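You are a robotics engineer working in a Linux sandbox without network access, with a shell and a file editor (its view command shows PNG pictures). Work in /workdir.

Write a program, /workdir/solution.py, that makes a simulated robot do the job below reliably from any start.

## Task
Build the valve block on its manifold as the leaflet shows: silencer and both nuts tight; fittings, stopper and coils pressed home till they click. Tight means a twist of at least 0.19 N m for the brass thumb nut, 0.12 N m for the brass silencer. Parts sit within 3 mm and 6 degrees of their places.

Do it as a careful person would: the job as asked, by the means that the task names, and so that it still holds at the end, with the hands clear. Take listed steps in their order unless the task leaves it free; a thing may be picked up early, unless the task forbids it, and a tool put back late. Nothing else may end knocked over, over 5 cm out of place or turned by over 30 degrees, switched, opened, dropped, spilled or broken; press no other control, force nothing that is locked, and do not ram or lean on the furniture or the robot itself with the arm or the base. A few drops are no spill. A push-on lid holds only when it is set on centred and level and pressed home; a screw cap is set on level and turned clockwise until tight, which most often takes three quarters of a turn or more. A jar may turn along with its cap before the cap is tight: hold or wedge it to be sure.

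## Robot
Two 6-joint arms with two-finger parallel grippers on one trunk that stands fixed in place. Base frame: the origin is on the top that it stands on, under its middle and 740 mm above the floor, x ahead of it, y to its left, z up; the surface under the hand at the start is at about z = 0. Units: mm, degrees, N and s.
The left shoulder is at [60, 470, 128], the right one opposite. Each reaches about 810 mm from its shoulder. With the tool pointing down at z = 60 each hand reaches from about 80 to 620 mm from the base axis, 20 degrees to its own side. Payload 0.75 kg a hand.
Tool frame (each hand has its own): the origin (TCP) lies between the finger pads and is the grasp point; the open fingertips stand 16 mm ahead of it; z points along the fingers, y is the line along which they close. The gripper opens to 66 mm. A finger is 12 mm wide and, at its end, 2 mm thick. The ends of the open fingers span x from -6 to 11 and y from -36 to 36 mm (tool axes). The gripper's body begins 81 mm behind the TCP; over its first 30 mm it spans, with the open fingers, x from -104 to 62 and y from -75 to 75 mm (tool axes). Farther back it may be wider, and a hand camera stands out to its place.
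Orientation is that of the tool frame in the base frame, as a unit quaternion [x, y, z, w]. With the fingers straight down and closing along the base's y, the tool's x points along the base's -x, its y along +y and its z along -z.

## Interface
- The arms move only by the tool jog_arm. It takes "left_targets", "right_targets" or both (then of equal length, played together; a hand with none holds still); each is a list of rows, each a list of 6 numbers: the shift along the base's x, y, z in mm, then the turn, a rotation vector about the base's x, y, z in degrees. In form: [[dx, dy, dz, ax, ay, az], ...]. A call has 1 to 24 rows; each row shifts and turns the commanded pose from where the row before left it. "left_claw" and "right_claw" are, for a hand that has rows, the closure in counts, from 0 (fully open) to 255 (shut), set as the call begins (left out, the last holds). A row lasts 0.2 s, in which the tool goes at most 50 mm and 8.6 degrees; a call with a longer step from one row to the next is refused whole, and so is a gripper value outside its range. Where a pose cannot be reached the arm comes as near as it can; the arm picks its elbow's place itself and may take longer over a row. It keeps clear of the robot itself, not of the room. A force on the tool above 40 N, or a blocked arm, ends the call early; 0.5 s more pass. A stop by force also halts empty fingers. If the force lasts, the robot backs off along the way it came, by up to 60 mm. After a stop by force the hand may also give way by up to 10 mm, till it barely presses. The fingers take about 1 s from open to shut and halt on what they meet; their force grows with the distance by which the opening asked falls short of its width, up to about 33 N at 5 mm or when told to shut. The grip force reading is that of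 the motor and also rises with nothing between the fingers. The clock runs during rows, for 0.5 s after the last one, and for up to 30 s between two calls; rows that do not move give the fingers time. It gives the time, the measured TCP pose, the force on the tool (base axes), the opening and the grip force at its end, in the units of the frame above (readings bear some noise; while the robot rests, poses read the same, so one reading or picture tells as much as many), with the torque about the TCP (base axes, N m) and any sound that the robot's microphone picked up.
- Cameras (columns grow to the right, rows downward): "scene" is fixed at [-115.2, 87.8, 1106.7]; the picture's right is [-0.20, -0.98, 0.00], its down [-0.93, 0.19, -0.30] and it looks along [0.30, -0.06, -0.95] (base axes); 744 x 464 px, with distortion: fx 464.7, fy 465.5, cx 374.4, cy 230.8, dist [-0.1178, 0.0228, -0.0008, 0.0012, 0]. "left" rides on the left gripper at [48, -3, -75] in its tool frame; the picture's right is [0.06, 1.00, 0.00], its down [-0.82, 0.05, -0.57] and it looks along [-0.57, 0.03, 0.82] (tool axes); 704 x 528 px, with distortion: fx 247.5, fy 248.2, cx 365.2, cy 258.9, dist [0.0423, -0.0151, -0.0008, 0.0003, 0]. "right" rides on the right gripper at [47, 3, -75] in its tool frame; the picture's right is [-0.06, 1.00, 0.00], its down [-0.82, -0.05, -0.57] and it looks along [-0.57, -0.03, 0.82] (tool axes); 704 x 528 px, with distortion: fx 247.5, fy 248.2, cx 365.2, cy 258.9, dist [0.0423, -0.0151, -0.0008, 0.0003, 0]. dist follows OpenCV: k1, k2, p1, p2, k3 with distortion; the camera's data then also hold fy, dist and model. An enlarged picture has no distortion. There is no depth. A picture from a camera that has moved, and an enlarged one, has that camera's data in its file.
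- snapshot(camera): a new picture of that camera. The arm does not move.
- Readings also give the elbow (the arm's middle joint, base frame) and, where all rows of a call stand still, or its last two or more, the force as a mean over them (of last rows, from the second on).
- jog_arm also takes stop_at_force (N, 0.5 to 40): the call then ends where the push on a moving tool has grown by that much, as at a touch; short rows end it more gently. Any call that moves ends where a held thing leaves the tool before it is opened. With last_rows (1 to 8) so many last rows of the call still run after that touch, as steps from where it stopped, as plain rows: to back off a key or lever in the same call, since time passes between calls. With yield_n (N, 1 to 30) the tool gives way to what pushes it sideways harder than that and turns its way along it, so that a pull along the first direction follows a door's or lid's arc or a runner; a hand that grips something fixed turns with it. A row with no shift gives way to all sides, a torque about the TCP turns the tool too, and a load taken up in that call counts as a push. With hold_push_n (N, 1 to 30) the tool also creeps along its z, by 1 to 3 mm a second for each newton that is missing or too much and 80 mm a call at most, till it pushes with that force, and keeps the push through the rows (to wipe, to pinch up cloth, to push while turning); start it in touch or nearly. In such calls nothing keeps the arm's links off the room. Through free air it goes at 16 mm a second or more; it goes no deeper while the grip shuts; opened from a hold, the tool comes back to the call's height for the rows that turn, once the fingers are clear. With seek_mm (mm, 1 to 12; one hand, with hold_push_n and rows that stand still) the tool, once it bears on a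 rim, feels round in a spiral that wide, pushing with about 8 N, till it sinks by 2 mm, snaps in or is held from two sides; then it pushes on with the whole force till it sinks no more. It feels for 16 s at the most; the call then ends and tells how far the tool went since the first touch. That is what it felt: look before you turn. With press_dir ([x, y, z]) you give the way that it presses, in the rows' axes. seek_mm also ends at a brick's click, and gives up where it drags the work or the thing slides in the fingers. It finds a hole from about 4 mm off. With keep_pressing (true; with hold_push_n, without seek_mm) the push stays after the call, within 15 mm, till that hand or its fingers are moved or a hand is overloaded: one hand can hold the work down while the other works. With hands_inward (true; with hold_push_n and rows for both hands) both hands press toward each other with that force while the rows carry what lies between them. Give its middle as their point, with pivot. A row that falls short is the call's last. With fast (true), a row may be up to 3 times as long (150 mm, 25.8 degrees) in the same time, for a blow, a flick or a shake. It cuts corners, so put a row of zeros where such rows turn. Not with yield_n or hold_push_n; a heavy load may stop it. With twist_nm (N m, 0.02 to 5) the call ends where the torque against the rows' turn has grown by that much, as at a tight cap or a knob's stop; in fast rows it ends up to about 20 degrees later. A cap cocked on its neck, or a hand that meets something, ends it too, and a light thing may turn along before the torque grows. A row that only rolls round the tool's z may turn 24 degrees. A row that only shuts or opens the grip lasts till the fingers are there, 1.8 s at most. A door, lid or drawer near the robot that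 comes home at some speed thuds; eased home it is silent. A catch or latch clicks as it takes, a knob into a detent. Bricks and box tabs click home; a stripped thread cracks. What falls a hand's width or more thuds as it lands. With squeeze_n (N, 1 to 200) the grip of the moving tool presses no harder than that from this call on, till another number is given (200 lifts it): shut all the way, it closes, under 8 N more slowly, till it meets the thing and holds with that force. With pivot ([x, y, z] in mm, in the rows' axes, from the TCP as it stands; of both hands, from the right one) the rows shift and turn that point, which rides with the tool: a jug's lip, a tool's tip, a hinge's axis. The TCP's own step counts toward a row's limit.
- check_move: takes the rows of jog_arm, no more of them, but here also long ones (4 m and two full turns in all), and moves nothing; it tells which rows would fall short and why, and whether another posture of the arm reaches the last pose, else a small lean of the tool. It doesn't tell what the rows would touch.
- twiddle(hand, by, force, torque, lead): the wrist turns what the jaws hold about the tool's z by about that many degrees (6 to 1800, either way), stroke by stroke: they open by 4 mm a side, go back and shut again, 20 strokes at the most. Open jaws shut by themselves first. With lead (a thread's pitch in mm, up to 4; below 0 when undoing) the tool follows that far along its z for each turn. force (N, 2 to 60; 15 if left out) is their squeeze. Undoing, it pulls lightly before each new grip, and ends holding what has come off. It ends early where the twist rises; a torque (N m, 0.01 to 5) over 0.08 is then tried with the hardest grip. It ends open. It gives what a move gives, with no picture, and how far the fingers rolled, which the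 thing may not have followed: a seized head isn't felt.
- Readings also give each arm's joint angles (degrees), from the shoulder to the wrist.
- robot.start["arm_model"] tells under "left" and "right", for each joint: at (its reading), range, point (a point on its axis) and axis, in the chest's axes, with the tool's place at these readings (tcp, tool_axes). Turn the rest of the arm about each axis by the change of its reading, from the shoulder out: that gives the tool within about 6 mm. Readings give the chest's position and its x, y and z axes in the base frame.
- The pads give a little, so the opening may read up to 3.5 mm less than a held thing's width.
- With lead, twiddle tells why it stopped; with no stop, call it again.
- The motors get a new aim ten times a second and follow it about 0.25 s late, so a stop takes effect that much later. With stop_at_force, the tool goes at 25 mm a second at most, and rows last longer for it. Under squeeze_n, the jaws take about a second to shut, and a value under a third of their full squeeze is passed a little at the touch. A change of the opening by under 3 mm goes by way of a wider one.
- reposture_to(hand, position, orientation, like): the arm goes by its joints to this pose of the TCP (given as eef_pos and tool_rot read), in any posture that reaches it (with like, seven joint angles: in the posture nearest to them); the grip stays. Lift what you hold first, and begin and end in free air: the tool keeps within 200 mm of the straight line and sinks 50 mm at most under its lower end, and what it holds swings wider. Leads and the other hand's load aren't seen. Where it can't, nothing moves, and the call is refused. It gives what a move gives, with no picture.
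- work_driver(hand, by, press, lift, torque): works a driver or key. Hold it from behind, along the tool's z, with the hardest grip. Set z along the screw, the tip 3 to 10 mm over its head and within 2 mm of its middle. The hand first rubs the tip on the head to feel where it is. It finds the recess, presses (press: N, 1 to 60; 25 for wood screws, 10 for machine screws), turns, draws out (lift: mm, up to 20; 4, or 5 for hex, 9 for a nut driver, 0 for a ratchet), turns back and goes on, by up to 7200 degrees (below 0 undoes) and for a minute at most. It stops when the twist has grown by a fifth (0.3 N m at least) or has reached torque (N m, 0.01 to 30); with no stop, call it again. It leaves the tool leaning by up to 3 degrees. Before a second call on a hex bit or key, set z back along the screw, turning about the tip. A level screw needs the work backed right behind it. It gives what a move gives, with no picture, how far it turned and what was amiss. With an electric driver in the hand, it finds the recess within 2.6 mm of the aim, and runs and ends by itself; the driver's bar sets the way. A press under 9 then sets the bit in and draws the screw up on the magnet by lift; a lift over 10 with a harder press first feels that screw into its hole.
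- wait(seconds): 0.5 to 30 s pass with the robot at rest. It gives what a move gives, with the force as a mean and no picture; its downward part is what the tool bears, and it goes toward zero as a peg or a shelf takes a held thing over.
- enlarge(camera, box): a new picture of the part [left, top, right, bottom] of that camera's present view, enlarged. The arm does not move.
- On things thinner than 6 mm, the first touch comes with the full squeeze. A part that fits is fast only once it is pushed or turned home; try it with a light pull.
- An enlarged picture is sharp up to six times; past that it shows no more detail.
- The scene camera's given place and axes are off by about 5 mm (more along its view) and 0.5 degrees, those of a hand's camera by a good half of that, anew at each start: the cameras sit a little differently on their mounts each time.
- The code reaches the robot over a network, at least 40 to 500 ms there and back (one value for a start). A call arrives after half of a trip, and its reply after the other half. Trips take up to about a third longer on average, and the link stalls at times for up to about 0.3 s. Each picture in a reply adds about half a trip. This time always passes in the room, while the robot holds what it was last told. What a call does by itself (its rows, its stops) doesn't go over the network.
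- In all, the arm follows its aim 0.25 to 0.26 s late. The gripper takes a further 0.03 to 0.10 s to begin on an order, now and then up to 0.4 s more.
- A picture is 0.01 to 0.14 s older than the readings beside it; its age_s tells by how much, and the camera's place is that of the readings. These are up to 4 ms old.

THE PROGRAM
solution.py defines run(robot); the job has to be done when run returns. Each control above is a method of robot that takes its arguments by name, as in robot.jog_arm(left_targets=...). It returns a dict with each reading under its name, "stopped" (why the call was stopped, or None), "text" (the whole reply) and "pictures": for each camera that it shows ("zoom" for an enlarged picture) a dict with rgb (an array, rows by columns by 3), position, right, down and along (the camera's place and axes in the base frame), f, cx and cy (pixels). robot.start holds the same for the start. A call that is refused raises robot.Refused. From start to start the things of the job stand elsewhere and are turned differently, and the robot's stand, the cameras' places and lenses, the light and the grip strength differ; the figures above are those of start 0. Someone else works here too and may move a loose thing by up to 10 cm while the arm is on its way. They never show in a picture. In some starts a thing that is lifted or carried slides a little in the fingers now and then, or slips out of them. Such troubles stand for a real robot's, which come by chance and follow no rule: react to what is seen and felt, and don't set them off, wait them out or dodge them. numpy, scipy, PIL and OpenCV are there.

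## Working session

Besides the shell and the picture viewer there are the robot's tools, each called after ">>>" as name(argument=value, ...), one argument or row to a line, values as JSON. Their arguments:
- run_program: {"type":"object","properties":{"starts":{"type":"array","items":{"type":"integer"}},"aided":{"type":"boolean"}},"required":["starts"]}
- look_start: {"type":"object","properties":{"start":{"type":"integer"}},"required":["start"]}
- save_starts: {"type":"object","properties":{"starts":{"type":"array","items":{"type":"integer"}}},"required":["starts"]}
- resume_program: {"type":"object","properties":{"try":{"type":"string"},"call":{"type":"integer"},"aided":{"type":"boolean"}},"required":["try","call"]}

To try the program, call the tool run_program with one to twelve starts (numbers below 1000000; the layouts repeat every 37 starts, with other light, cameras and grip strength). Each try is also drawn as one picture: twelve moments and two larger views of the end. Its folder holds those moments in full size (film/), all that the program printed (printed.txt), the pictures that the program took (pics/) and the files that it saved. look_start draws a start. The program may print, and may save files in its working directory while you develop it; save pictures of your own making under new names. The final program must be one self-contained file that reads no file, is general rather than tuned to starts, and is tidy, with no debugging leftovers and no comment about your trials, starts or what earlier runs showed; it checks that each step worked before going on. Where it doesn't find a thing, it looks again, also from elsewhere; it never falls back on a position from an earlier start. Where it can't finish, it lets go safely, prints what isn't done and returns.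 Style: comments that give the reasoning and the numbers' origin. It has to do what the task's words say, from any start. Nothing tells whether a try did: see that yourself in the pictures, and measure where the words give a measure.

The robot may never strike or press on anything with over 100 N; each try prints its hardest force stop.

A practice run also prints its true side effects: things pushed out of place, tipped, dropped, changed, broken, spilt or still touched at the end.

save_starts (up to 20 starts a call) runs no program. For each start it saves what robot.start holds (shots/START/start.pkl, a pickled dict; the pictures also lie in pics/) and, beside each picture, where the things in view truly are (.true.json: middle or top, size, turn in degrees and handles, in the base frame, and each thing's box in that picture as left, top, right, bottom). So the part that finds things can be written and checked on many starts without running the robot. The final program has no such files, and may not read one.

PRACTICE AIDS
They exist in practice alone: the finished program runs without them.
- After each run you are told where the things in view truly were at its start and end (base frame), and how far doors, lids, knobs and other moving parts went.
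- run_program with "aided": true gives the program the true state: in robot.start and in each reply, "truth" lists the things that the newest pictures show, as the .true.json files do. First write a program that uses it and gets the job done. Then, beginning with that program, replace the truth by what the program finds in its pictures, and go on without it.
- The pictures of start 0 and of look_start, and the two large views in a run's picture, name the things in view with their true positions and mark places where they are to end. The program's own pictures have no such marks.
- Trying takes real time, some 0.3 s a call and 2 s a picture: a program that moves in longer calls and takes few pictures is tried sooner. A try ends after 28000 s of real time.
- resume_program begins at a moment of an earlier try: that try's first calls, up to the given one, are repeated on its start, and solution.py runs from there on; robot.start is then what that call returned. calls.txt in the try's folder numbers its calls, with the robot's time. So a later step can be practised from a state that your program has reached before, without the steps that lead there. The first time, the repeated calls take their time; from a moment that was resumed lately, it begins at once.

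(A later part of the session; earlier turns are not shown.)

```bash
cd /workdir; cat src/a_geometry* src/b_arm*
```

```text
import collections
import functools
import itertools
import re

import cv2
import numpy as np
from scipy.ndimage import maximum_filter1d
from scipy.optimize import least_squares
from scipy.spatial import ConvexHull, cKDTree

# ----------------------------------------------------------------------------------------------
# Geometry. Lengths are mm, angles degrees; a pose is a 4x4 matrix.
# ----------------------------------------------------------------------------------------------

RAD = np.pi / 180
EX, EY, EZ = np.eye(3)
DOWN = np.diag([-1.0, 1.0, -1.0])  # the tool pointing straight down, closing along the base's y


class Trouble(Exception):
    """A step did not work; the message says what was seen or felt."""


class Dropped(Trouble):
    """The fingers have shut on nothing."""


class Changed(Trouble):
    """Things are not where the plan took them to be."""


def vec(*values):
    return np.array(values, float)


def norm(v):
    return float(np.linalg.norm(v))


def unit(v):
    return v / np.maximum(np.linalg.norm(v, axis=-1, keepdims=True), 1e-9)


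def rot(rotvec):
    return cv2.Rodrigues(np.asarray(rotvec, float) * RAD)[0]


def turn_of(R):
    return cv2.Rodrigues(np.ascontiguousarray(R[:3, :3]))[0].ravel() / RAD


def quat_matrix(q):
    x, y, z, w = unit(np.asarray(q, float))
    K = np.array([[0, -z, y], [z, 0, -x], [-y, x, 0]])
    return np.eye(3) + 2 * w * K + 2 * K @ K


def pose(p=(0, 0, 0), R=None):
    T = np.eye(4)
    T[:3, 3] = p
    if R is not None:
        T[:3, :3] = R
    return T


def inv(T):
    return pose(-T[:3, :3].T @ T[:3, 3], T[:3, :3].T)


def carry(T, points):
    return np.asarray(points, float) @ T[:3, :3].T + T[:3, 3]


def shifted(T, shift):
    return pose(T[:3, 3] + shift, T[:3, :3])


def altered(T, change):
    """T after a shift and a turn about its own origin, both given along its own axes."""
    return T @ pose(change[:3], rot(change[3:]))


def change_between(A, B):
    """The change for which altered(A, change) is B."""
    D = inv(A) @ B
    return np.r_[D[:3, 3], turn_of(D)]


def step_between(A, B):
    """The shift and turn from A to B along the outer frame's axes, as in a row of jog_arm."""
    return np.r_[B[:3, 3] - A[:3, 3], turn_of(B[:3, :3] @ A[:3, :3].T)]


def angle_between(a, b):
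    return float(np.arccos(np.clip(unit(a) @ unit(b), -1, 1)) / RAD)


def tilt_of(T):
    return angle_between(T[:3, 2], EZ)


def swing(a, b):
    """The smallest rotation that takes direction a to direction b."""
    return rot(unit(np.cross(a, b)) * angle_between(a, b))


def heading(v):
    return float(np.arctan2(v[1], v[0]) / RAD)


def wrap(angle):
    return (angle + 180) % 360 - 180


def around(point, radius):
    """The corners of a flat box about a point."""
    return point + np.array(list(itertools.product((-1, 1), (-1, 1), (-0.3, 0.3)))) * radius


# ----------------------------------------------------------------------------------------------
# The arms
# ----------------------------------------------------------------------------------------------

# The joints are waist, shoulder, elbow, forearm roll, wrist pitch and wrist roll. Each acts as a
# spring with dry friction. These figures were measured by comparing commands with readings.
STICK = vec(0.27, 0.54, 0.43, 0.17, 0.14, 0.29)  # degrees by which a moving joint trails
SOFTNESS = vec(0.3, 0.24, 0.29, 1.5, 1.5, 2.0)  # degrees a joint yields per N m
SAG = vec(0.75, 0.53, 0.57) / 300  # degrees per mm of level upper arm / forearm / forearm (elbow)
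OPEN = 66.0  # the gripper's full opening
TIP = 16.0  # the fingertips stand this far ahead of the TCP


class Chain:
    """Kinematics of an arm with a spherical wrist. Each link lies along its own x axis."""

    AXES = (2, 1, 1, 0, 1, 0)
    TOOL = np.array([[0.0, 0, 1], [0, 1, 0], [-1, 0, 0]])

    def __init__(self, start, hand):
        model = start["arm_model"][hand]
        chest = pose(start["chest position"], np.transpose(start["chest axes"]))
        real = [0, 1, 3, 4, 5, 6]  # the model's third joint is a dummy
        points = carry(chest, model["point"])[real]
        axes = (np.array(model["axis"]) @ chest[:3, :3].T)[real]
        self.first = chest @ pose(model["tcp"], rot(turn_of(np.transpose(model["tool_axes"]))))
        self.shoulder = points[1]
        self.upper, self.fore = norm(points[2] - points[1]), norm(points[4] - points[2])
        self.palm = norm(self.first[:3, 3] - points[4])
        self.start = self.solve(self.first)
        self.sign = np.sign((self.forward(self.start)[2] * axes).sum(1))
        self.real, self.at = real, np.array(model["at"])[real]
        ends = self.start[:, None] + self.sign[:, None] * (np.array(model["range"])[real] - self.at[:, None])
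        self.low, self.high = ends.min(1), ends.max(1)

    def from_readings(self, angles):
        return self.start + self.sign * (np.array(angles)[self.real] - self.at)

    def forward(self, q):
        """The tool's pose, and a point on each joint's axis and that axis."""
        R, p, points, axes = np.eye(3), self.shoulder, [], []
        for axis, angle, length in zip(self.AXES, q, (0, self.upper, self.fore, 0, 0, self.palm)):
            points.append(p)
            axes.append(R[:, axis])
            R = R @ rot(np.eye(3)[axis] * angle)
            p = p + R[:, 0] * length
        return pose(p, R @ self.TOOL), np.array(points), np.array(axes)

    def jacobian(self, q, point=None):
        """Shift (mm) of a point that rides with the tool, and the tool's turn, per joint degree."""
        T, points, axes = self.forward(q)
        point = T[:3, 3] if point is None else point
        return np.vstack([np.cross(axes, point - points).T * RAD, axes.T])

    def solve(self, T):
        """The elbow-up joint angles for a tool pose or an array of them; NaN beyond the arm's length."""
        upper, fore = self.upper, self.fore
        wrist = T[..., :3, 3] - self.palm * T[..., :3, 2] - self.shoulder
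        span = np.linalg.norm(wrist, axis=-1)
        span = np.where((abs(upper - fore) + 1 < span) & (span < upper + fore), span, np.nan)
        waist = np.arctan2(wrist[..., 1], wrist[..., 0])
        shoulder = -np.arcsin(wrist[..., 2] / span) - np.arccos((upper ** 2 + span ** 2 - fore ** 2) / (2 * upper * span))
        elbow = np.arccos((span ** 2 - upper ** 2 - fore ** 2) / (2 * upper * fore))
        cw, sw, cp, sp = np.cos(waist), np.sin(waist), np.cos(shoulder + elbow), np.sin(shoulder + elbow)
        forearm = np.stack([cw * cp, sw * cp, -sp, -sw, cw, 0 * sp, cw * sp, sw * sp, cp], -1)
        W = forearm.reshape(*span.shape, 3, 3) @ T[..., :3, :3] @ self.TOOL.T  # what the wrist must turn
        return np.stack([waist, shoulder, elbow, np.arctan2(W[..., 1, 0], -W[..., 2, 0]),
                         np.arccos(np.clip(W[..., 0, 0], -1, 1)), np.arctan2(W[..., 0, 1], W[..., 0, 2])], -1) / RAD

    def droop(self, q):
        """What gravity does to shoulder and elbow: it grows with the links' level lengths."""
        upper, fore = self.upper * np.cos(q[1] * RAD), self.fore * np.cos((q[1] + q[2]) * RAD)
        return vec(0, SAG[0] * upper + SAG[1] * fore, SAG[2] * fore, 0, 0, 0)


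class Arm:
    """One arm, moved by its joints so that friction, sag and the motors' offsets are made up for.

    q is what the motors read; aim is what they are told. The true pose is that of q + offset.
    """

    def __init__(self, robot, hand):
        self.robot, self.hand = robot, hand
        self.side = 1 if hand == "left" else -1
        self.chain = Chain(robot.start, hand)
        self.offset = np.zeros(6)
        self.given_mount = inv(self.chain.first) @ camera_pose(robot.start["pictures"][hand])
        self.mount = self.given_mount.copy()
        self.q = self.chain.start.copy()
        self.aim = self.q - self.chain.droop(self.q)
        self.unsure = 2.5  # mm by which the controller's own aim may differ from that
        self.reply = robot.start
        self.opening = OPEN
        self.claw = 0
        self.why = ""  # the reason for the last stop
        self.sounds = ""
        self.held, self.hold, self.width = None, None, None  # the part in the fingers, its pose in the tool, its width

    # What the readings say

    def true_pose(self, q=None, offset=None):
        q = self.q if q is None else q
        offset = self.offset if offset is None else offset
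        return self.chain.forward(q + offset)[0]

    def joints_for(self, T):
        """The readings at which the tool is truly at T."""
        return self.chain.solve(T) - self.offset

    def margin(self, q):
        """Degrees to the nearest joint limit; a nearly straight elbow or wrist counts as one."""
        low = np.maximum(self.chain.low, (-360, -360, 14, -360, 12, -360))
        return np.nan_to_num(np.minimum(q - low, self.chain.high - q).min(-1), nan=-1.0)

    def read(self, reply):
        """Blend joint angles and tool pose, each rounded in its own way, into one reading."""
        self.reply = reply
        q = self.chain.from_readings(reply[self.hand + "_joint angles"])
        told = pose(reply[self.hand + "_eef_pos"], quat_matrix(reply[self.hand + "_tool_rot"]))
        weight = 1 / vec(0.06, 0.06, 0.06, 0.04, 0.04, 0.04)
        A = np.vstack([self.chain.jacobian(q) * weight[:, None], np.eye(6) / 0.03])
        b = np.r_[step_between(self.chain.forward(q)[0], told) * weight, np.zeros(6)]
        self.q = q + np.linalg.lstsq(A, b, rcond=None)[0]
        self.opening = reply[self.hand + "_opening"]
        self.sounds += reply.get("heard", "")
        self.force = np.array(reply[self.hand + "_wrist_force"])
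        self.torque = np.array(reply[self.hand + "_ft_torque"])

    def read_camera(self, picture):
        """A picture tells where the arm has crept to since the last reading."""
        self.q = self.chain.solve(camera_pose(picture) @ inv(self.given_mount))

    def load(self, tool):
        """The solids that the hand holds, as (solid, pose), with the tool at the given pose."""
        return [(solid, tool @ self.hold) for solid in self.held.shape.solids] if self.held else []

    def bodies(self):
        """The upper arm, the forearm and the hand, as (solid, pose)."""
        T, points, _ = self.chain.forward(self.q + self.offset)
        links = [(LINK, pose(a, swing(EZ, b - a))) for a, b in (points[1:3], points[2:5:2])]
        return links + fingers_at(T, self.opening) + [(box, T) for box in HAND_BODY]

    def find_aim(self):
        """After a call that moved the aim by itself, get it back from the motors' torques."""
        _, points, axes = self.chain.forward(self.q)
        torques = np.r_[np.cross(axes, points[4] - points)[:3] @ self.force / 1000, axes[3:] @ self.torque]
        self.aim, self.unsure = self.q - self.chain.droop(self.q) - SOFTNESS * torques, 6.0

    def correct_aim(self, errors, slid):
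        """Joints that slid a good way end where they were led, give or take 0.35 degrees; the rest is the aim's error.

        The controller adds up steps of the tool, so that error is a pose and not a set of joint angles.
        """
        doubt = np.linalg.inv(self.chain.jacobian(self.aim)) * self.unsure * vec(1, 1, 1, 0.1, 0.1, 0.1)
        share = np.linalg.solve(doubt[slid].T @ doubt[slid] + 0.35 ** 2 * np.eye(6), doubt[slid].T @ np.clip(errors[slid], -1.5, 1.5))
        self.aim, self.unsure = self.aim + doubt @ share, max(1.0, 0.8 * self.unsure)

    # Motion

    def rest_aim(self, q):
        """The aim under which the joints bear no friction at q, and so do not creep."""
        return q - self.chain.droop(q)

    def push_aim(self, q, force, point=None):
        """The extra aim that makes the tool exert this force at a point, and no torque there."""
        return SOFTNESS * (self.chain.jacobian(q, point)[:3].T @ force) / RAD / 1000

    def play(self, rows):
        """One call of jog_arm; tells whether it ran to its end."""
        self.read(self.robot.jog_arm(**{self.hand + "_targets": [[round(float(v), 3) for v in row] for row in rows],
                                        self.hand + "_claw": self.claw}))
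        done = not self.reply["stopped"] and "out of reach" not in self.reply["text"]
        if not done:
            self.why = self.reply["stopped"] or "the pose is out of its reach"
            self.read(self.robot.wait(seconds=1.0))  # time for emptied fingers to shut
            self.find_aim()
        if self.held and self.opening < 4:
            raise Dropped("the %s slipped out of the fingers" % self.held.name)
        return done

    def send(self, aims):
        """Play joint aims, one a row; steps too long for one row are split."""
        rows = []
        for aim in aims:
            whole = step_between(self.chain.forward(self.aim)[0], self.chain.forward(aim)[0])
            count = int(max(norm(whole[:3]) / 44, norm(whole[3:]) / 7.8)) + 1  # limits: 50 mm, 8.6 deg
            stops = [self.chain.forward(self.aim + (aim - self.aim) * k / count)[0] for k in range(count + 1)]
            rows += [step_between(a, b) for a, b in zip(stops, stops[1:])]
            self.aim = aim
        return all(self.play(part) for part in np.array_split(np.array(rows), -(-len(rows) // 24)))

    def roll(self, steps):
        """Turn the last joint alone, by these steps of 24 degrees at most. Gives the twist that it then exerts."""
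        axis = self.chain.forward(self.aim)[0][:3, 2]
        self.aim = self.aim + vec(0, 0, 0, 0, 0, sum(steps))
        if not self.play([np.r_[0, 0, 0, axis * step] for step in [*steps, 0]]):
            raise Trouble("the %s wrist was stopped: %s" % (self.hand, self.why))
        return -self.torque @ axis

    def allows(self, stops, first=0):
        """Whether the controller, which keeps the arm off the robot's body, would let it go through these readings.

        Only the way from the stop of the index first on is judged.
        """
        aims, count = [self.aim, *map(self.rest_aim, stops)], 24 // len(stops)
        path = [self.aim] + [q for a, b in zip(aims, aims[1:]) for q in np.linspace(a, b, count + 1)[1:]]
        tools = [self.chain.forward(q)[0] for q in path]
        rows = [step_between(a, b).round(3).tolist() for a, b in zip(tools, tools[1:])]
        text = self.robot.check_move(**{self.hand + "_targets": rows})["text"]
        return all(int(row) <= first * count for row in re.findall(r"\d+", text.split("(")[0]))

    def follow(self, path):
        """Go through joint readings in free air. Each joint is led by as much as it will trail."""
        aims, before, lead = [], self.q, np.zeros(6)
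        for q in path:
            lead = np.where(abs(q - before) > 0.02, np.sign(q - before), lead)
            aims.append(self.rest_aim(q) + STICK * lead)
            before = q
        start, goal = self.q, path[-1]
        done = self.send(aims + [aims[-1], self.rest_aim(goal)])
        if done:
            self.correct_aim(self.q - goal, (abs(goal - start) > 1.0) & (abs(self.q - start) > 1.0))
        return done

    def sweep(self, start, goal, pace=40.0):
        """Joint readings from start to goal, pace mm (or 7 degrees) apart."""
        whole = step_between(self.true_pose(start), self.true_pose(goal))
        count = int(np.ceil(max(norm(whole[:3]) / pace, norm(whole[3:]) / 7, abs(goal - start).max() / 10)))
        return [start + (goal - start) * (k + 1) / count for k in range(count)] or [goal]

    def line(self, T, pace):
        """Move straight to the true pose T, by pace mm a row."""
        start = self.true_pose()
        whole = step_between(start, T)
        count = int(max(norm(whole[:3]) / pace, norm(whole[3:]) / 7)) + 1
        path = [self.joints_for(pose(start[:3, 3] + whole[:3] * k / count, rot(whole[3:] * k / count) @ start[:3, :3]))
                for k in range(1, count + 1)]
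        if np.isnan(path).any():
            raise Trouble("a straight move leaves the %s arm's reach" % self.hand)
        if not self.follow(path):
            raise Trouble("the %s arm was stopped: %s" % (self.hand, self.why))

    def rise(self, height):
        """Go straight up by so much, or as far as the arm reaches."""
        for lift in np.arange(height, 4, -5.0):
            if self.margin(self.joints_for(shifted(self.true_pose(), EZ * lift))) > -0.99:
                return self.line(shifted(self.true_pose(), EZ * lift), 12)

    def set_claw(self, opening):
        self.claw = int(round(np.clip(255 * (1 - opening / OPEN), 0, 255)))

    def grip(self, opening):
        self.set_claw(opening)
        self.send([self.aim])


def camera_pose(picture):
    axes = np.transpose([picture["right"], picture["down"], picture["along"]])
    return pose(picture["position"], rot(turn_of(axes)))
```

```bash
cd /workdir; cat src/c_shapes* src/d_vision*
```

```text
# ----------------------------------------------------------------------------------------------
# Shapes, as unions of convex solids. Sizes were measured in enlarged pictures.
# ----------------------------------------------------------------------------------------------

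def ring(radius, z, count, x=0.0, y=0.0):
    a = (np.arange(count) + 0.5) * 2 * np.pi / count
    return np.c_[x + radius * np.cos(a), y + radius * np.sin(a), np.full(count, float(z))]


def ring_edge(radius, z, spacing, x=0.0, y=0.0):
    """Points of a level circle, and its direction at each."""
    points = ring(radius, z, max(10, int(2 * np.pi * radius / spacing)), x, y)
    return points, np.cross(EZ, unit(points - (x, y, z)))


def straight_edge(a, b, spacing):
    count = max(2, int(norm(b - a) / spacing))
    return a + (b - a) * (np.arange(count)[:, None] + 0.5) / count, np.tile(unit(b - a), (count, 1))


class Solid:
    """A convex solid, kept as its corners and its faces' planes."""

    def __init__(self, corners, colour=None):
        self.corners, self.colour = np.array(corners, float), colour
        self.planes = np.unique(ConvexHull(self.corners).equations.round(5), axis=0)
        self.middle, self.low, self.high = self.corners.mean(0), self.corners.min(0), self.corners.max(0)
        self.radius = np.linalg.norm(self.corners - self.middle, axis=1).max()

    def distance(self, points):
        """How far points lie outside (exact before a face, too small before an edge)."""
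        return (points @ self.planes[:, :3].T + self.planes[:, 3]).max(-1)

    def crossing(self, points, ends, grow=0.0):
        """The shares of the ways from points to ends at which they enter the solid and leave it; reversed for a miss."""
        start = points @ self.planes[:, :3].T + self.planes[:, 3] - grow
        rate = ends @ self.planes[:, :3].T + self.planes[:, 3] - grow - start
        rate = np.where(abs(rate) < 1e-9, 1e-9, rate)
        cut = -start / rate
        return np.where(rate < 0, cut, 0).max(1, initial=0), np.where(rate > 0, cut, 1).min(1, initial=1)

    def hides(self, points, eye, grow):
        """Whether the solid, grown by so much, lies between each point and the eye."""
        return np.less(*self.crossing(points, eye, grow))

    def edges(self, eye, spacing):
        return []


class Box(Solid):
    def __init__(self, x, y, z, colour=None):
        super().__init__(list(itertools.product(x, y, z)), colour)
        self.ends = np.array([x, y, z], float)

    def edges(self, eye, spacing):
        facing = np.c_[eye < self.ends[:, 0], eye > self.ends[:, 1]]
        found = []
        for along, i, j in itertools.product(range(3), (0, 1), (0, 1)):
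            first, second = (along + 1) % 3, (along + 2) % 3
            if facing[first, i] or facing[second, j]:
                ends = np.zeros((2, 3))
                ends[:, along], ends[:, first], ends[:, second] = self.ends[along], self.ends[first, i], self.ends[second, j]
                found.append(straight_edge(*ends, spacing))
        return found

    def surface(self, spacing):
        grid = np.stack(np.meshgrid(*[np.linspace(a, b, int((b - a) / spacing) + 2) for a, b in self.ends]), -1)
        grid = grid.reshape(-1, 3)
        return grid[self.distance(grid) > -1e-6]


class Round(Solid):
    """An upright cylinder or cone."""

    def __init__(self, radius, z, colour=None, top_radius=None, x=0.0, y=0.0):
        self.radii, self.z, self.at = (radius, top_radius or radius), z, (x, y)
        super().__init__(np.vstack([ring(r, h, 20, x, y) for r, h in zip(self.radii, z)]), colour)

    def edges(self, eye, spacing):
        found = [ring_edge(r, h, spacing, *self.at) for r, h in zip(self.radii, self.z)]
        # The sides' outline lies where a plane through the eye touches the cone.
        away = eye[:2] - self.at
        widening = (self.radii[1] - self.radii[0]) / (self.z[1] - self.z[0])
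        share = (self.radii[0] + widening * (eye[2] - self.z[0])) / max(norm(away), 1e-6)
        for sign in (-1, 1) if abs(share) < 0.9 else ():
            a = heading(away) * RAD + sign * np.arccos(share)
            ends = [vec(self.at[0] + r * np.cos(a), self.at[1] + r * np.sin(a), h) for r, h in zip(self.radii, self.z)]
            found.append(straight_edge(*ends, spacing))
        return found

    def surface(self, spacing):
        count = int((self.z[1] - self.z[0]) / spacing) + 2
        rings = [ring_edge(r, h, spacing, *self.at)[0]
                 for r, h in zip(np.linspace(*self.radii, count), np.linspace(*self.z, count))]
        return np.vstack(rings + [[[*self.at, h] for h in self.z]])


class Shape:
    """Solids and the circles (x, y, z, radius) that show on them. Upright, it stands on z = 0."""

    def __init__(self, solids, circles=(), spacing=4.0):
        self.solids, self.circles = solids, circles
        self.corners = np.vstack([s.corners for s in solids])
        self.middle = (self.corners.min(0) + self.corners.max(0)) / 2
        self.radius = np.linalg.norm(self.corners - self.middle, axis=1).max()
        self.height = self.corners[:, 2].max()
        self.skin = np.vstack([s.surface(spacing) for s in solids])
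        self.colours = sorted({s.colour for s in solids} - {None})

    def bottom(self, T):
        return carry(T, self.corners)[:, 2].min()

    def top(self):
        """The height of the face over its origin."""
        return max(solid.high[2] for solid in self.solids if solid.distance(EZ * solid.middle[2]) < 0)

    def resting(self, R):
        """The pose, turned by R, that rests on z = 0 with its middle over the origin."""
        return pose((*-(R @ self.middle)[:2], -(self.corners @ R[2]).min()), R)

    def edges(self, eye, spacing):
        """Points and directions of the edges that an eye sees, all in the shape's own frame."""
        found = [edge for solid in self.solids for edge in solid.edges(eye, spacing)]
        found += [ring_edge(r, z, spacing * 0.7, x, y) for x, y, z, r in self.circles]
        points, directions = (np.vstack(part) for part in zip(*found))
        seen = ~np.any([solid.hides(points, eye, -0.2) for solid in self.solids], 0)
        return points[seen], directions[seen]


# The manifold's frame has its origin on the top face, in the middle of the rows of ports.
DECK = 26.0  # height of that face over the table
STATIONS = (63.0, 21.0, -21.0, -63.0)  # y of the four valves, from the left
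FRONT = -48.0  # x of the holes for silencer, fittings and stopper
EXHAUST = 102.0  # y of the silencer's hole
POSTS = ((-12.0, 100.0), (-12.0, -100.0))
STEM = 16.0  # x of a valve's stem
MANIFOLD_FACE = Shape([Box((-66, 36), (-118, 118), (-DECK, 0))],
                      [(x, y, 0, 3.25) for x in (-9, 0, 9) for y in STATIONS]
                      + [(FRONT, y, 0, 4.05) for y in STATIONS] + [(FRONT, EXHAUST, 0, 5.1)], 6.0)
MANIFOLD_TOP = Box((-62, 32), (-114, 114), (-0.1, 0))
MANIFOLD_PINS = Shape([Round(2.5, (0, 15), x=x, y=y) for x in (-20, 20) for y in STATIONS]
                      + [Round(r, z, x=x, y=y) for x, y in POSTS for r, z in ((7, (0, 36)), (2.9, (36, 59.5)))], spacing=3.0)
MANIFOLD_TABS = [Box((-27, -3), y, (-DECK, 8 - DECK)) for y in ((118, 138), (-138, -118))]
MANIFOLD = Shape(MANIFOLD_FACE.solids + MANIFOLD_PINS.solids + MANIFOLD_TABS, MANIFOLD_FACE.circles, 3.0)
MANIFOLD_MARKS = Shape(MANIFOLD_FACE.solids + MANIFOLD_PINS.solids, MANIFOLD_FACE.circles)
MAST_FOOT = Shape([Round(52, (0, 54)), Round(42, (54, 108))], spacing=8.0)
MAST = Shape([Round(24, (0, 900))], spacing=12.0)
MAST_POSE = pose((0, 0, 95), rot(EY * -18))
ARM_BASE = Shape([Round(106, (0, 12)), Round(80, (12, 160))], spacing=8.0)
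# The leaflet is an A3 sheet on a stand that leans back by 30 degrees; its frame is on the table.
LEAFLET = Shape([Box((-1, 0), (-210, 210), (0, 297))], spacing=100.0)
LEAFLET_LEAN = pose((0, 0, 7), rot(EY * 30))
STAND = Shape([Box((-8, 12), (-219, 219), (-6, 307))], spacing=10.0)
STAND_FOOT = Shape([Box((0, 175), (-219, 219), (0, 12))], spacing=12.0)


class Kind:
    """A kind of part.

    grips lists how fingers can take it: the heading of the closing axis, the width across that,
    the spots that the pads may lie on, and the lowest height for the fingertips.
    turns are the turns about its upright axis that leave it the same; tumbles are the other ways
    in which it can come to rest, as turns from upright; tipped are turns from which it falls upright.
    """

    def __init__(self, name, shape, grips, turns, tumbles=(), tipped=()):
        self.name, self.shape, self.grips, self.turns = name, shape, grips, turns
        self.round = len(turns) > 2
        self.spins = np.array([pose(R=rot(EZ * turn)) for turn in turns])
        self.rests = [shape.resting(rot(turn)) for turn in [(0, 0, 0), *tumbles]]
        self.tipped = [shape.resting(rot(turn)) for turn in tipped]


def valve(name, colour):
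    # It is 56 by 22 by 28, but the body's edges are rounded and so show 0.2 mm further in.
    # The white one has no stem, and where its bare metal base lies uppermost that looks white too.
    blank = colour == "white"
    solids = [Box((-27.9, 27.9), (-10.9, 10.9), (0, 10), colour if blank else None), Box((-27.8, 27.8), (-10.8, 10.8), (10, 27.8), colour)]
    stem = [] if blank else [Round(4.5, (27.8, 44.5), x=STEM), Round(4.5, (44.5, 46), None, 3.2, STEM)]
    grips = [(0, 22, [(x, 0, 21) for x in (0, -12, 12)], 12), (90, 56, [(0, 0, 21)], 12)]
    tumbles = [(90, 0, 0), (0, 90, 0)] + ([(-90, 0, 0), (0, -90, 0), (0, 203, 0)] if stem else [(180, 0, 0)])
    return Kind(name, Shape(solids + stem, [(x, 0, 0, 3.25) for x in (-20, 20)]), grips, (0,) if stem else (0, 180), tumbles)


def turned_part(name, solids, circles, width, height, lowest, lying=90):
    return Kind(name, Shape(solids, circles, 3.0), [(0, width, [(0, 0, height)], lowest)], range(0, 360, 15),
                [(0, lying, 0), (0, 180, 0)])


SILENCER = turned_part("silencer", [Round(4.9, (0, 8), "brass"), Round(11.8, (8, 22), "brass"),
                                    Round(10, (22, 42), "bronze", 8), Round(8, (42, 44), "bronze", 6)], (), 23.6, 17, 11, 100)
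FITTING = turned_part("fitting", [Round(3.9, (0, 10)), Round(7.5, (10, 16)), Round(7.5, (16, 32), "blue")],
                      [(0, 0, 32, 2.9)], 15, 23, 17)
STOPPER = turned_part("stopper", [Round(3.9, (0, 10), "red"), Round(7.5, (10, 26), "red"), Round(7.5, (26, 28), "red", 5.7)],
                      (), 15, 18, 11.5)
NUT = turned_part("thumb nut", [Round(7, (0, 6), "brass"), Round(13, (6, 18), "brass")], [(0, 0, 18, 3.3)], 26, 13, 7)
COIL = turned_part("coil", [Round(11, (0, 23.7), "black"), Round(4, (23.7, 25.3), "red")], (), 22, 12, 4)
SEAL = Kind("seal", Shape([Box((-27.9, 27.9), (-10.9, 10.9), (0, 8), "orange")], [(x, 0, 8, 3.1) for x in (-20, -9, 0, 9, 20)]),
            [(0, 22, [(x, 0, 5.5) for x in (0, -10, 10, -18, 18)], 1.5), (90, 56, [(0, 0, 5.5)], 1.5)], (0, 180), [(90, 0, 0)])
STRAP = Kind("strap", Shape([Box((-9, 9), (-114, 114), (0, 10), "dark")], [(0, y, 10, 3.4) for y in (-100, 100)]),
             [(90, 18, [(0, y, 7) for y in (0, -12, 12)], 2)], (0, 180), [(0, 90, 0)], [(0, 50, 0)])  # it topples at 61 degrees
RACK = Kind("rack", Shape([Box((-18, 18), (-94, 94), (0, 16), "dark")], [(0, y, 16, 4.2) for y in range(-76, 77, 38)]), [], (0, 180))
BLOCK = valve("blanking block", "white")
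VALVES = [valve(colour + " valve", colour) for colour in ("blue", "green", "yellow")] + [BLOCK]


def finger(side):
    """A finger's hull at zero opening: x from, x to, inner and outer y, for four heights z."""
    levels = ((TIP, -5, 7, 0, 2), (0, -11, 13, 1.3, 8.5), (-45, -31, 30, 5, 27), (-73, -33, 27, 6, 28))
    return Solid([(x, side * y, z) for z, x0, x1, y0, y1 in levels for x in (x0, x1) for y in (y0, y1)])


FINGERS = {side: finger(side) for side in (-1, 1)}
# The rest of the hand, with 5 mm to spare all round.
HAND_BODY = (Box((-45, 36), (-82, 82), (-107, -67)),  # the rail of the fingers
             Box((25, 68), (-17, 17), (-99, -66)),  # the hand's camera
             Box((-122, -35), (-37, 37), (-145, -86)),  # the bracket opposite
             Box((-47, 45), (-45, 45), (-235, -100)))  # the wrist
HAND_CORNERS = np.vstack([box.corners for box in HAND_BODY])
LINK = Round(50, (-40, 340))  # generous for the upper arm and the forearm


def fingers_at(T, opening):
    return [(FINGERS[side], T @ pose((0, side * opening / 2, 0))) for side in FINGERS]


# ----------------------------------------------------------------------------------------------
# Pictures, and fitting a known shape to the edges in one
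# ----------------------------------------------------------------------------------------------

class View:
    """A picture with its lens and the best guess T at its camera's true pose."""

    def __init__(self, picture, T=None):
        self.rgb = picture["rgb"]
        self.size = np.array(self.rgb.shape[1::-1])
        self.focal = vec(picture["f"], picture.get("fy", picture["f"]))
        self.centre = vec(picture["cx"], picture["cy"])
        self.dist = np.array(picture.get("dist", np.zeros(5)), float)
        self.T = camera_pose(picture) if T is None else T
        self.blockers = []  # (solid, pose) of what rides in front of the camera

    def smooth(self):
        return cv2.GaussianBlur(self.rgb.astype(np.float32), (0, 0), 0.7)

    def light(self):
        """The picture with its gamma undone. Only in this is a blurred edge steepest where it truly lies."""
        return cv2.GaussianBlur(self.rgb.astype(np.float32) ** 2.2, (0, 0), 0.7)

    def project(self, points):
        local = carry(inv(self.T), points)
        depth = np.maximum(local[..., 2], 1.0)
        x, y = local[..., 0] / depth, local[..., 1] / depth
        k1, k2, p1, p2, k3 = self.dist
        r2 = np.minimum(x * x + y * y, 3.5)  # past the picture's corners the polynomial turns back
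        gain = 1 + r2 * (k1 + r2 * (k2 + r2 * k3))
        bent = np.stack([x * gain + 2 * p1 * x * y + p2 * (r2 + 2 * x * x),
                         y * gain + p1 * (r2 + 2 * y * y) + 2 * p2 * x * y], -1)
        return bent * self.focal + self.centre

    def rays(self, pixels):
        flat = (np.asarray(pixels, float).reshape(-1, 1, 2) - self.centre) / self.focal
        flat = cv2.undistortPointsIter(flat, np.eye(3), self.dist, None, None, (3, 20, 1e-7))[:, 0]
        return np.c_[flat, np.ones(len(flat))] @ self.T[:3, :3].T

    def on_level(self, pixels, z):
        rays = self.rays(pixels)
        return self.T[:3, 3] + rays * (z - self.T[2, 3]) / np.minimum(rays[:, 2:], -1e-3)

    def scale_at(self, point):
        """Pixels to the millimetre."""
        return self.focal[0] / max(carry(inv(self.T), point)[2], 1.0)

    def inside(self, pixels, border=0):
        return ((pixels >= border) & (pixels <= self.size - 1 - border)).all(-1)

    def lookup(self, image, points):
        """An image's values where these points show; zero for those outside it."""
        pixels = self.project(points)
        spots = np.clip(np.rint(pixels), 0, self.size - 1).astype(int)
        return image[spots[..., 1], spots[..., 0]] * self.inside(pixels)

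    def hidden(self, points, blockers, grow):
        covered = np.zeros(len(points), bool)
        for solid, T in blockers:
            back = inv(T)
            covered |= solid.hides(carry(back, points), carry(back, self.T[:3, 3]), grow)
        return covered

    def cover(self, bodies, grow=0.0):
        """The pixels that these (solid, pose) pairs fill, each grown by so many millimetres."""
        mask = np.zeros(self.size[::-1], np.uint8)
        for solid, T in bodies:
            polygon = self.silhouette(solid, T)
            if polygon is not None:
                cv2.fillPoly(mask, [np.rint(polygon * 16).astype(np.int32)], 1, cv2.LINE_8, 4)
                width = int(2 * grow * self.scale_at(carry(T, solid.middle)))
                if width:
                    cv2.polylines(mask, [np.rint(polygon).astype(np.int32)], True, 1, min(width, 60))
        return mask > 0

    def silhouette(self, solid, T):
        """A solid's outline in pixels, with its sides bent as the lens bends them."""
        local = carry(inv(self.T) @ T, solid.corners)
        ahead, behind = local[local[:, 2] > 5], local[local[:, 2] <= 5]
        if not len(ahead):
            return None
        if len(behind):
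            share = (ahead[:, None, 2:] - 5) / (ahead[:, None, 2:] - behind[None, :, 2:])
            ahead = np.vstack([ahead, (ahead[:, None] + share * (behind[None] - ahead[:, None])).reshape(-1, 3)])
        hull = cv2.convexHull((ahead[:, :2] / ahead[:, 2:]).astype(np.float32))[:, 0]
        if self.dist.any():
            shares = np.linspace(0, 1, int(np.clip(8 * np.ptp(hull), 1, 24)), endpoint=False)[:, None]
            hull = (hull[:, None] + (np.roll(hull, -1, 0) - hull)[:, None] * shares).reshape(-1, 2)
        return np.clip(self.project(carry(self.T, np.c_[hull, np.ones(len(hull))] * 100)), -30000, 30000)


def sample(image, pixels):
    pixels = pixels.astype(np.float32)
    return cv2.remap(image, pixels[..., 0], pixels[..., 1], cv2.INTER_LINEAR, borderMode=cv2.BORDER_REPLICATE)


def contrast(image, pixels, normals, offsets):
    """The change of colour per pixel along each normal, at the given even offsets."""
    step = offsets[1] - offsets[0]
    wide = np.r_[offsets[0] - step, offsets, offsets[-1] + step]
    spots = pixels[:, None] + normals[:, None] * wide[:, None]
    along = normals[:, None, ::-1] * (-1.5, 1.5)  # a mean along the edge quiets the grain
    colours = (sample(image, spots - along) + sample(image, spots) + sample(image, spots + along)) / 3
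    return np.linalg.norm(colours[:, 2:] - colours[:, :-2], axis=-1) / (2 * step)


class Fit:
    """The pose at which a shape's edges lie best on a picture's.

    spread gives how far the guess may be off, along and about the axes of the frame pivot, which
    rides with the shape. A random search picks the right edges; least squares then polish.
    T is the result, support the share of the visible edges found, and sharpness the inverse
    covariance that the picture alone gives, in the pivot's frame.
    """

    def __init__(self, view, shape, guess, spread, blockers=(), pivot=None, grow=0.7):
        self.view, self.shape, self.grow = view, shape, grow
        self.blockers = list(view.blockers) + list(blockers)
        self.pivot = pose(shape.middle) if pivot is None else pivot
        self.guess, self.spread = guess, np.maximum(np.array(spread, float), 1e-4)
        self.spacing = max(5 / view.scale_at(carry(guess, shape.middle)), shape.radius / 45)
        self.T, self.support, self.count, self.sharpness = guess, 0.0, 0, np.zeros((6, 6))
        change = np.zeros(6)
        if len(self.outline(change)[0]) < 15:
            return
        change = self.search(self.search(change, self.spread), self.spread / 4)
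        for window in (3.0, 2.0, 1.5, 1.5):
            change = self.polish(change, window)
        self.change, self.T = change, self.placed(change)

    def placed(self, change):
        return altered(self.guess @ self.pivot, change) @ inv(self.pivot)

    def outline(self, change):
        """Pixels and normals of the visible edges, and how they move along those with the pose."""
        view, T = self.view, self.placed(change)
        points, directions = self.shape.edges(carry(inv(T), view.T[:3, 3]), self.spacing)
        world = carry(T, points)
        keep = view.inside(view.project(world), 4) & ~view.hidden(world, self.blockers, self.grow)
        points, directions, pixels = points[keep], directions[keep], view.project(world[keep])
        normals = unit(view.project(carry(T, points + 0.05 * directions)) - pixels)[:, ::-1] * (1, -1)
        slopes = [((view.project(carry(self.placed(change + 0.01 * e), points)) - pixels) * normals).sum(1) / 0.01
                  for e in np.eye(6)]
        return pixels, normals, np.transpose(slopes)

    def search(self, change, spread):
        pixels, normals, slopes = self.outline(change)
        if len(pixels) < 15:
            return change
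        swings = np.linalg.norm(slopes * spread, axis=1)
        reach = int(np.clip(2.8 * swings.max(), 4, 90))
        strength = np.tanh(contrast(self.view.smooth, pixels, normals, np.arange(-reach, reach + 1.0)) / 9)
        rows, random = np.arange(len(pixels)), np.random.default_rng(0)
        best, width = np.zeros((1, 6)), 1.2
        for _ in range(7):  # the fittest poses breed, in ever smaller steps
            blur = 1 + 2 * int(np.median(swings) * width / 6)
            table = cv2.blur(maximum_filter1d(strength, blur, axis=1), (max(3, blur), 1))
            trials = best[random.integers(len(best), size=700)] + random.normal(size=(700, 6)) * spread * width
            trials[:len(best)] = best
            columns = np.clip(np.rint(trials @ slopes.T).astype(int) + reach, 0, 2 * reach)
            score = table[rows, columns].mean(1) - 0.004 * (((change + trials) / self.spread) ** 2).sum(1)
            best, width = trials[np.argsort(-score)[:12]], width * 0.55
        return change + best[0]

    def polish(self, change, window):
        pixels, normals, slopes = self.outline(change)
        self.count = len(pixels)
        if self.count < 15:
            return change
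        offsets = np.arange(-window - 1, window + 1.01, 0.5)
        strength, seeming = (contrast(image, pixels, normals, offsets) for image in (self.view.light, self.view.smooth))
        strength *= seeming.max(1, keepdims=True) / (strength.max(1, keepdims=True) + 1e-6)
        rows, peak = np.arange(self.count), 2 + strength[:, 2:-2].argmax(1)
        before, top, after = (strength[rows, peak + k] for k in (-2, 0, 2))
        found = (top > 3.0) & (top >= np.maximum(before, after))
        miss = offsets[peak] + np.clip(0.5 * (before - after) / np.minimum(before - 2 * top + after, -1e-3), -0.5, 0.5)
        step, trust = np.zeros(6), found * np.tanh(top / 12)
        for _ in range(4):
            weight = trust / (1 + ((miss - slopes @ step) / (window / 3)) ** 2)
            self.sharpness = slopes.T @ (slopes * weight[:, None])  # as if each point were good to 1 px
            step = np.linalg.solve(self.sharpness + np.diag(self.spread ** -2),
                                   slopes.T @ (weight * miss) - change / self.spread ** 2)
        self.good = found & (abs(miss - slopes @ step) < 1.0)
        self.support, self.pixels = self.good.mean(), pixels
        return change + step


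def fit_near_or_far(view, shape, guesses, near, far, **options):
    """The best fit within the spread near of a guess, unless one within the spread far is clearly better."""
    close = max((Fit(view, shape, guess, near, **options) for guess in guesses), key=lambda fit: fit.support)
    wide = Fit(view, shape, close.guess, far, **options)
    return wide if wide.support > max(close.support + 0.12, 0.6) else close


def facing(view, T, point):
    """A frame at a point of the body at T (in the body's axes), its z along the line of sight."""
    sight = unit(point - carry(inv(T), view.T[:3, 3]))
    return pose(point, swing(-EZ, sight) @ DOWN)


class TopView:
    """A picture redrawn as a map of the level z; seen tells which cells the picture covers."""

    def __init__(self, view, z, xs, ys, cell):
        self.corner, self.cell, self.z = vec(xs[0], ys[0]), cell, z
        x, y = np.meshgrid(np.arange(*xs, cell), np.arange(*ys, cell), indexing="ij")
        points = np.stack([x, y, np.full(x.shape, z)], -1)
        self.grey = sample(view.smooth, view.project(points)).mean(-1)
        self.seen = view.lookup(~view.cover(view.blockers, 3.0), points)

    def matches(self, draw, size, yaws, scales):
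        """(likeness, pose) of the best place for each turn of a pattern, the best first.

        draw(paint) lays the pattern down by calls of paint(polygon, brightness).
        """
        def relief(image, weight):
            around = cv2.GaussianBlur(image * weight, (0, 0), 8) / (cv2.GaussianBlur(weight, (0, 0), 8) + 1e-4)
            return cv2.GaussianBlur(np.tanh((image - around) / 25) * weight, (0, 0), 1.2)

        half, found = int(size / 2 / self.cell), []
        image = np.pad(relief(self.grey, self.seen.astype(np.float32)), half)
        for yaw, scale in itertools.product(yaws, scales):
            canvas = np.zeros((2 * half + 1,) * 2, np.uint8) + 128

            def paint(polygon, brightness):
                spots = (polygon @ rot(EZ * yaw).T)[:, 1::-1] * scale / self.cell + half
                cv2.fillConvexPoly(canvas, np.rint(spots * 16).astype(np.int32), 128 + brightness, cv2.LINE_AA, 4)

            draw(paint)
            pattern = relief(canvas.astype(np.float32), np.ones(canvas.shape, np.float32))
            likeness = cv2.matchTemplate(image, pattern, cv2.TM_CCORR) / (pattern ** 2).sum()
            at = np.unravel_index(likeness.argmax(), likeness.shape)
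            found.append((likeness.max(), pose((*(self.corner + vec(*at) * self.cell), self.z), rot(EZ * yaw))))
        return sorted(found, key=lambda match: -match[0])


def find_manifold(view):
    """The best fit of the manifold in a picture whose camera's pose may be degrees off."""
    def draw(paint):
        paint(MANIFOLD_FACE.solids[0].corners[[1, 3, 7, 5]], 25)
        for x, y, _, radius in MANIFOLD_FACE.circles:
            paint(ring(radius, 0, 10, x, y), -70 if x > FRONT else -10)

    matches = TopView(view, DECK, (100, 620), (-330, 330), 2.0).matches(draw, 300, range(-32, 33, 4), (0.95, 1.0, 1.05))
    fits = [Fit(view, MANIFOLD_FACE, T, (3, 3, 14, 3.5, 3.5, 2.5), [(s, T) for s in MANIFOLD_PINS.solids],
                facing(view, T, vec(-15, 0, 0)), 2.0) for _, T in matches[:4]]
    return max(fits, key=lambda fit: fit.support * min(fit.count, 150))


def paper_ends(view, T):
    """The share of a leaflet's visible rim at which it is brighter 4 mm inside than 4 mm outside."""
    points, directions = LEAFLET.edges(vec(-500, 0, 150), 8.0)
    inward = np.cross(directions, EX)
    inward *= np.sign(((LEAFLET.middle - points) * inward).sum(1))[:, None]
    seen = view.inside(view.project(carry(T, points)), 4) & ~view.hidden(carry(T, points), view.blockers, 2.0)
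    inner, outer = (view.lookup(view.smooth.mean(-1), carry(T, points + inward * way)) for way in (4, -4))
    return (inner > 1.04 * outer)[seen].sum() / max(seen.sum(), 40)
```

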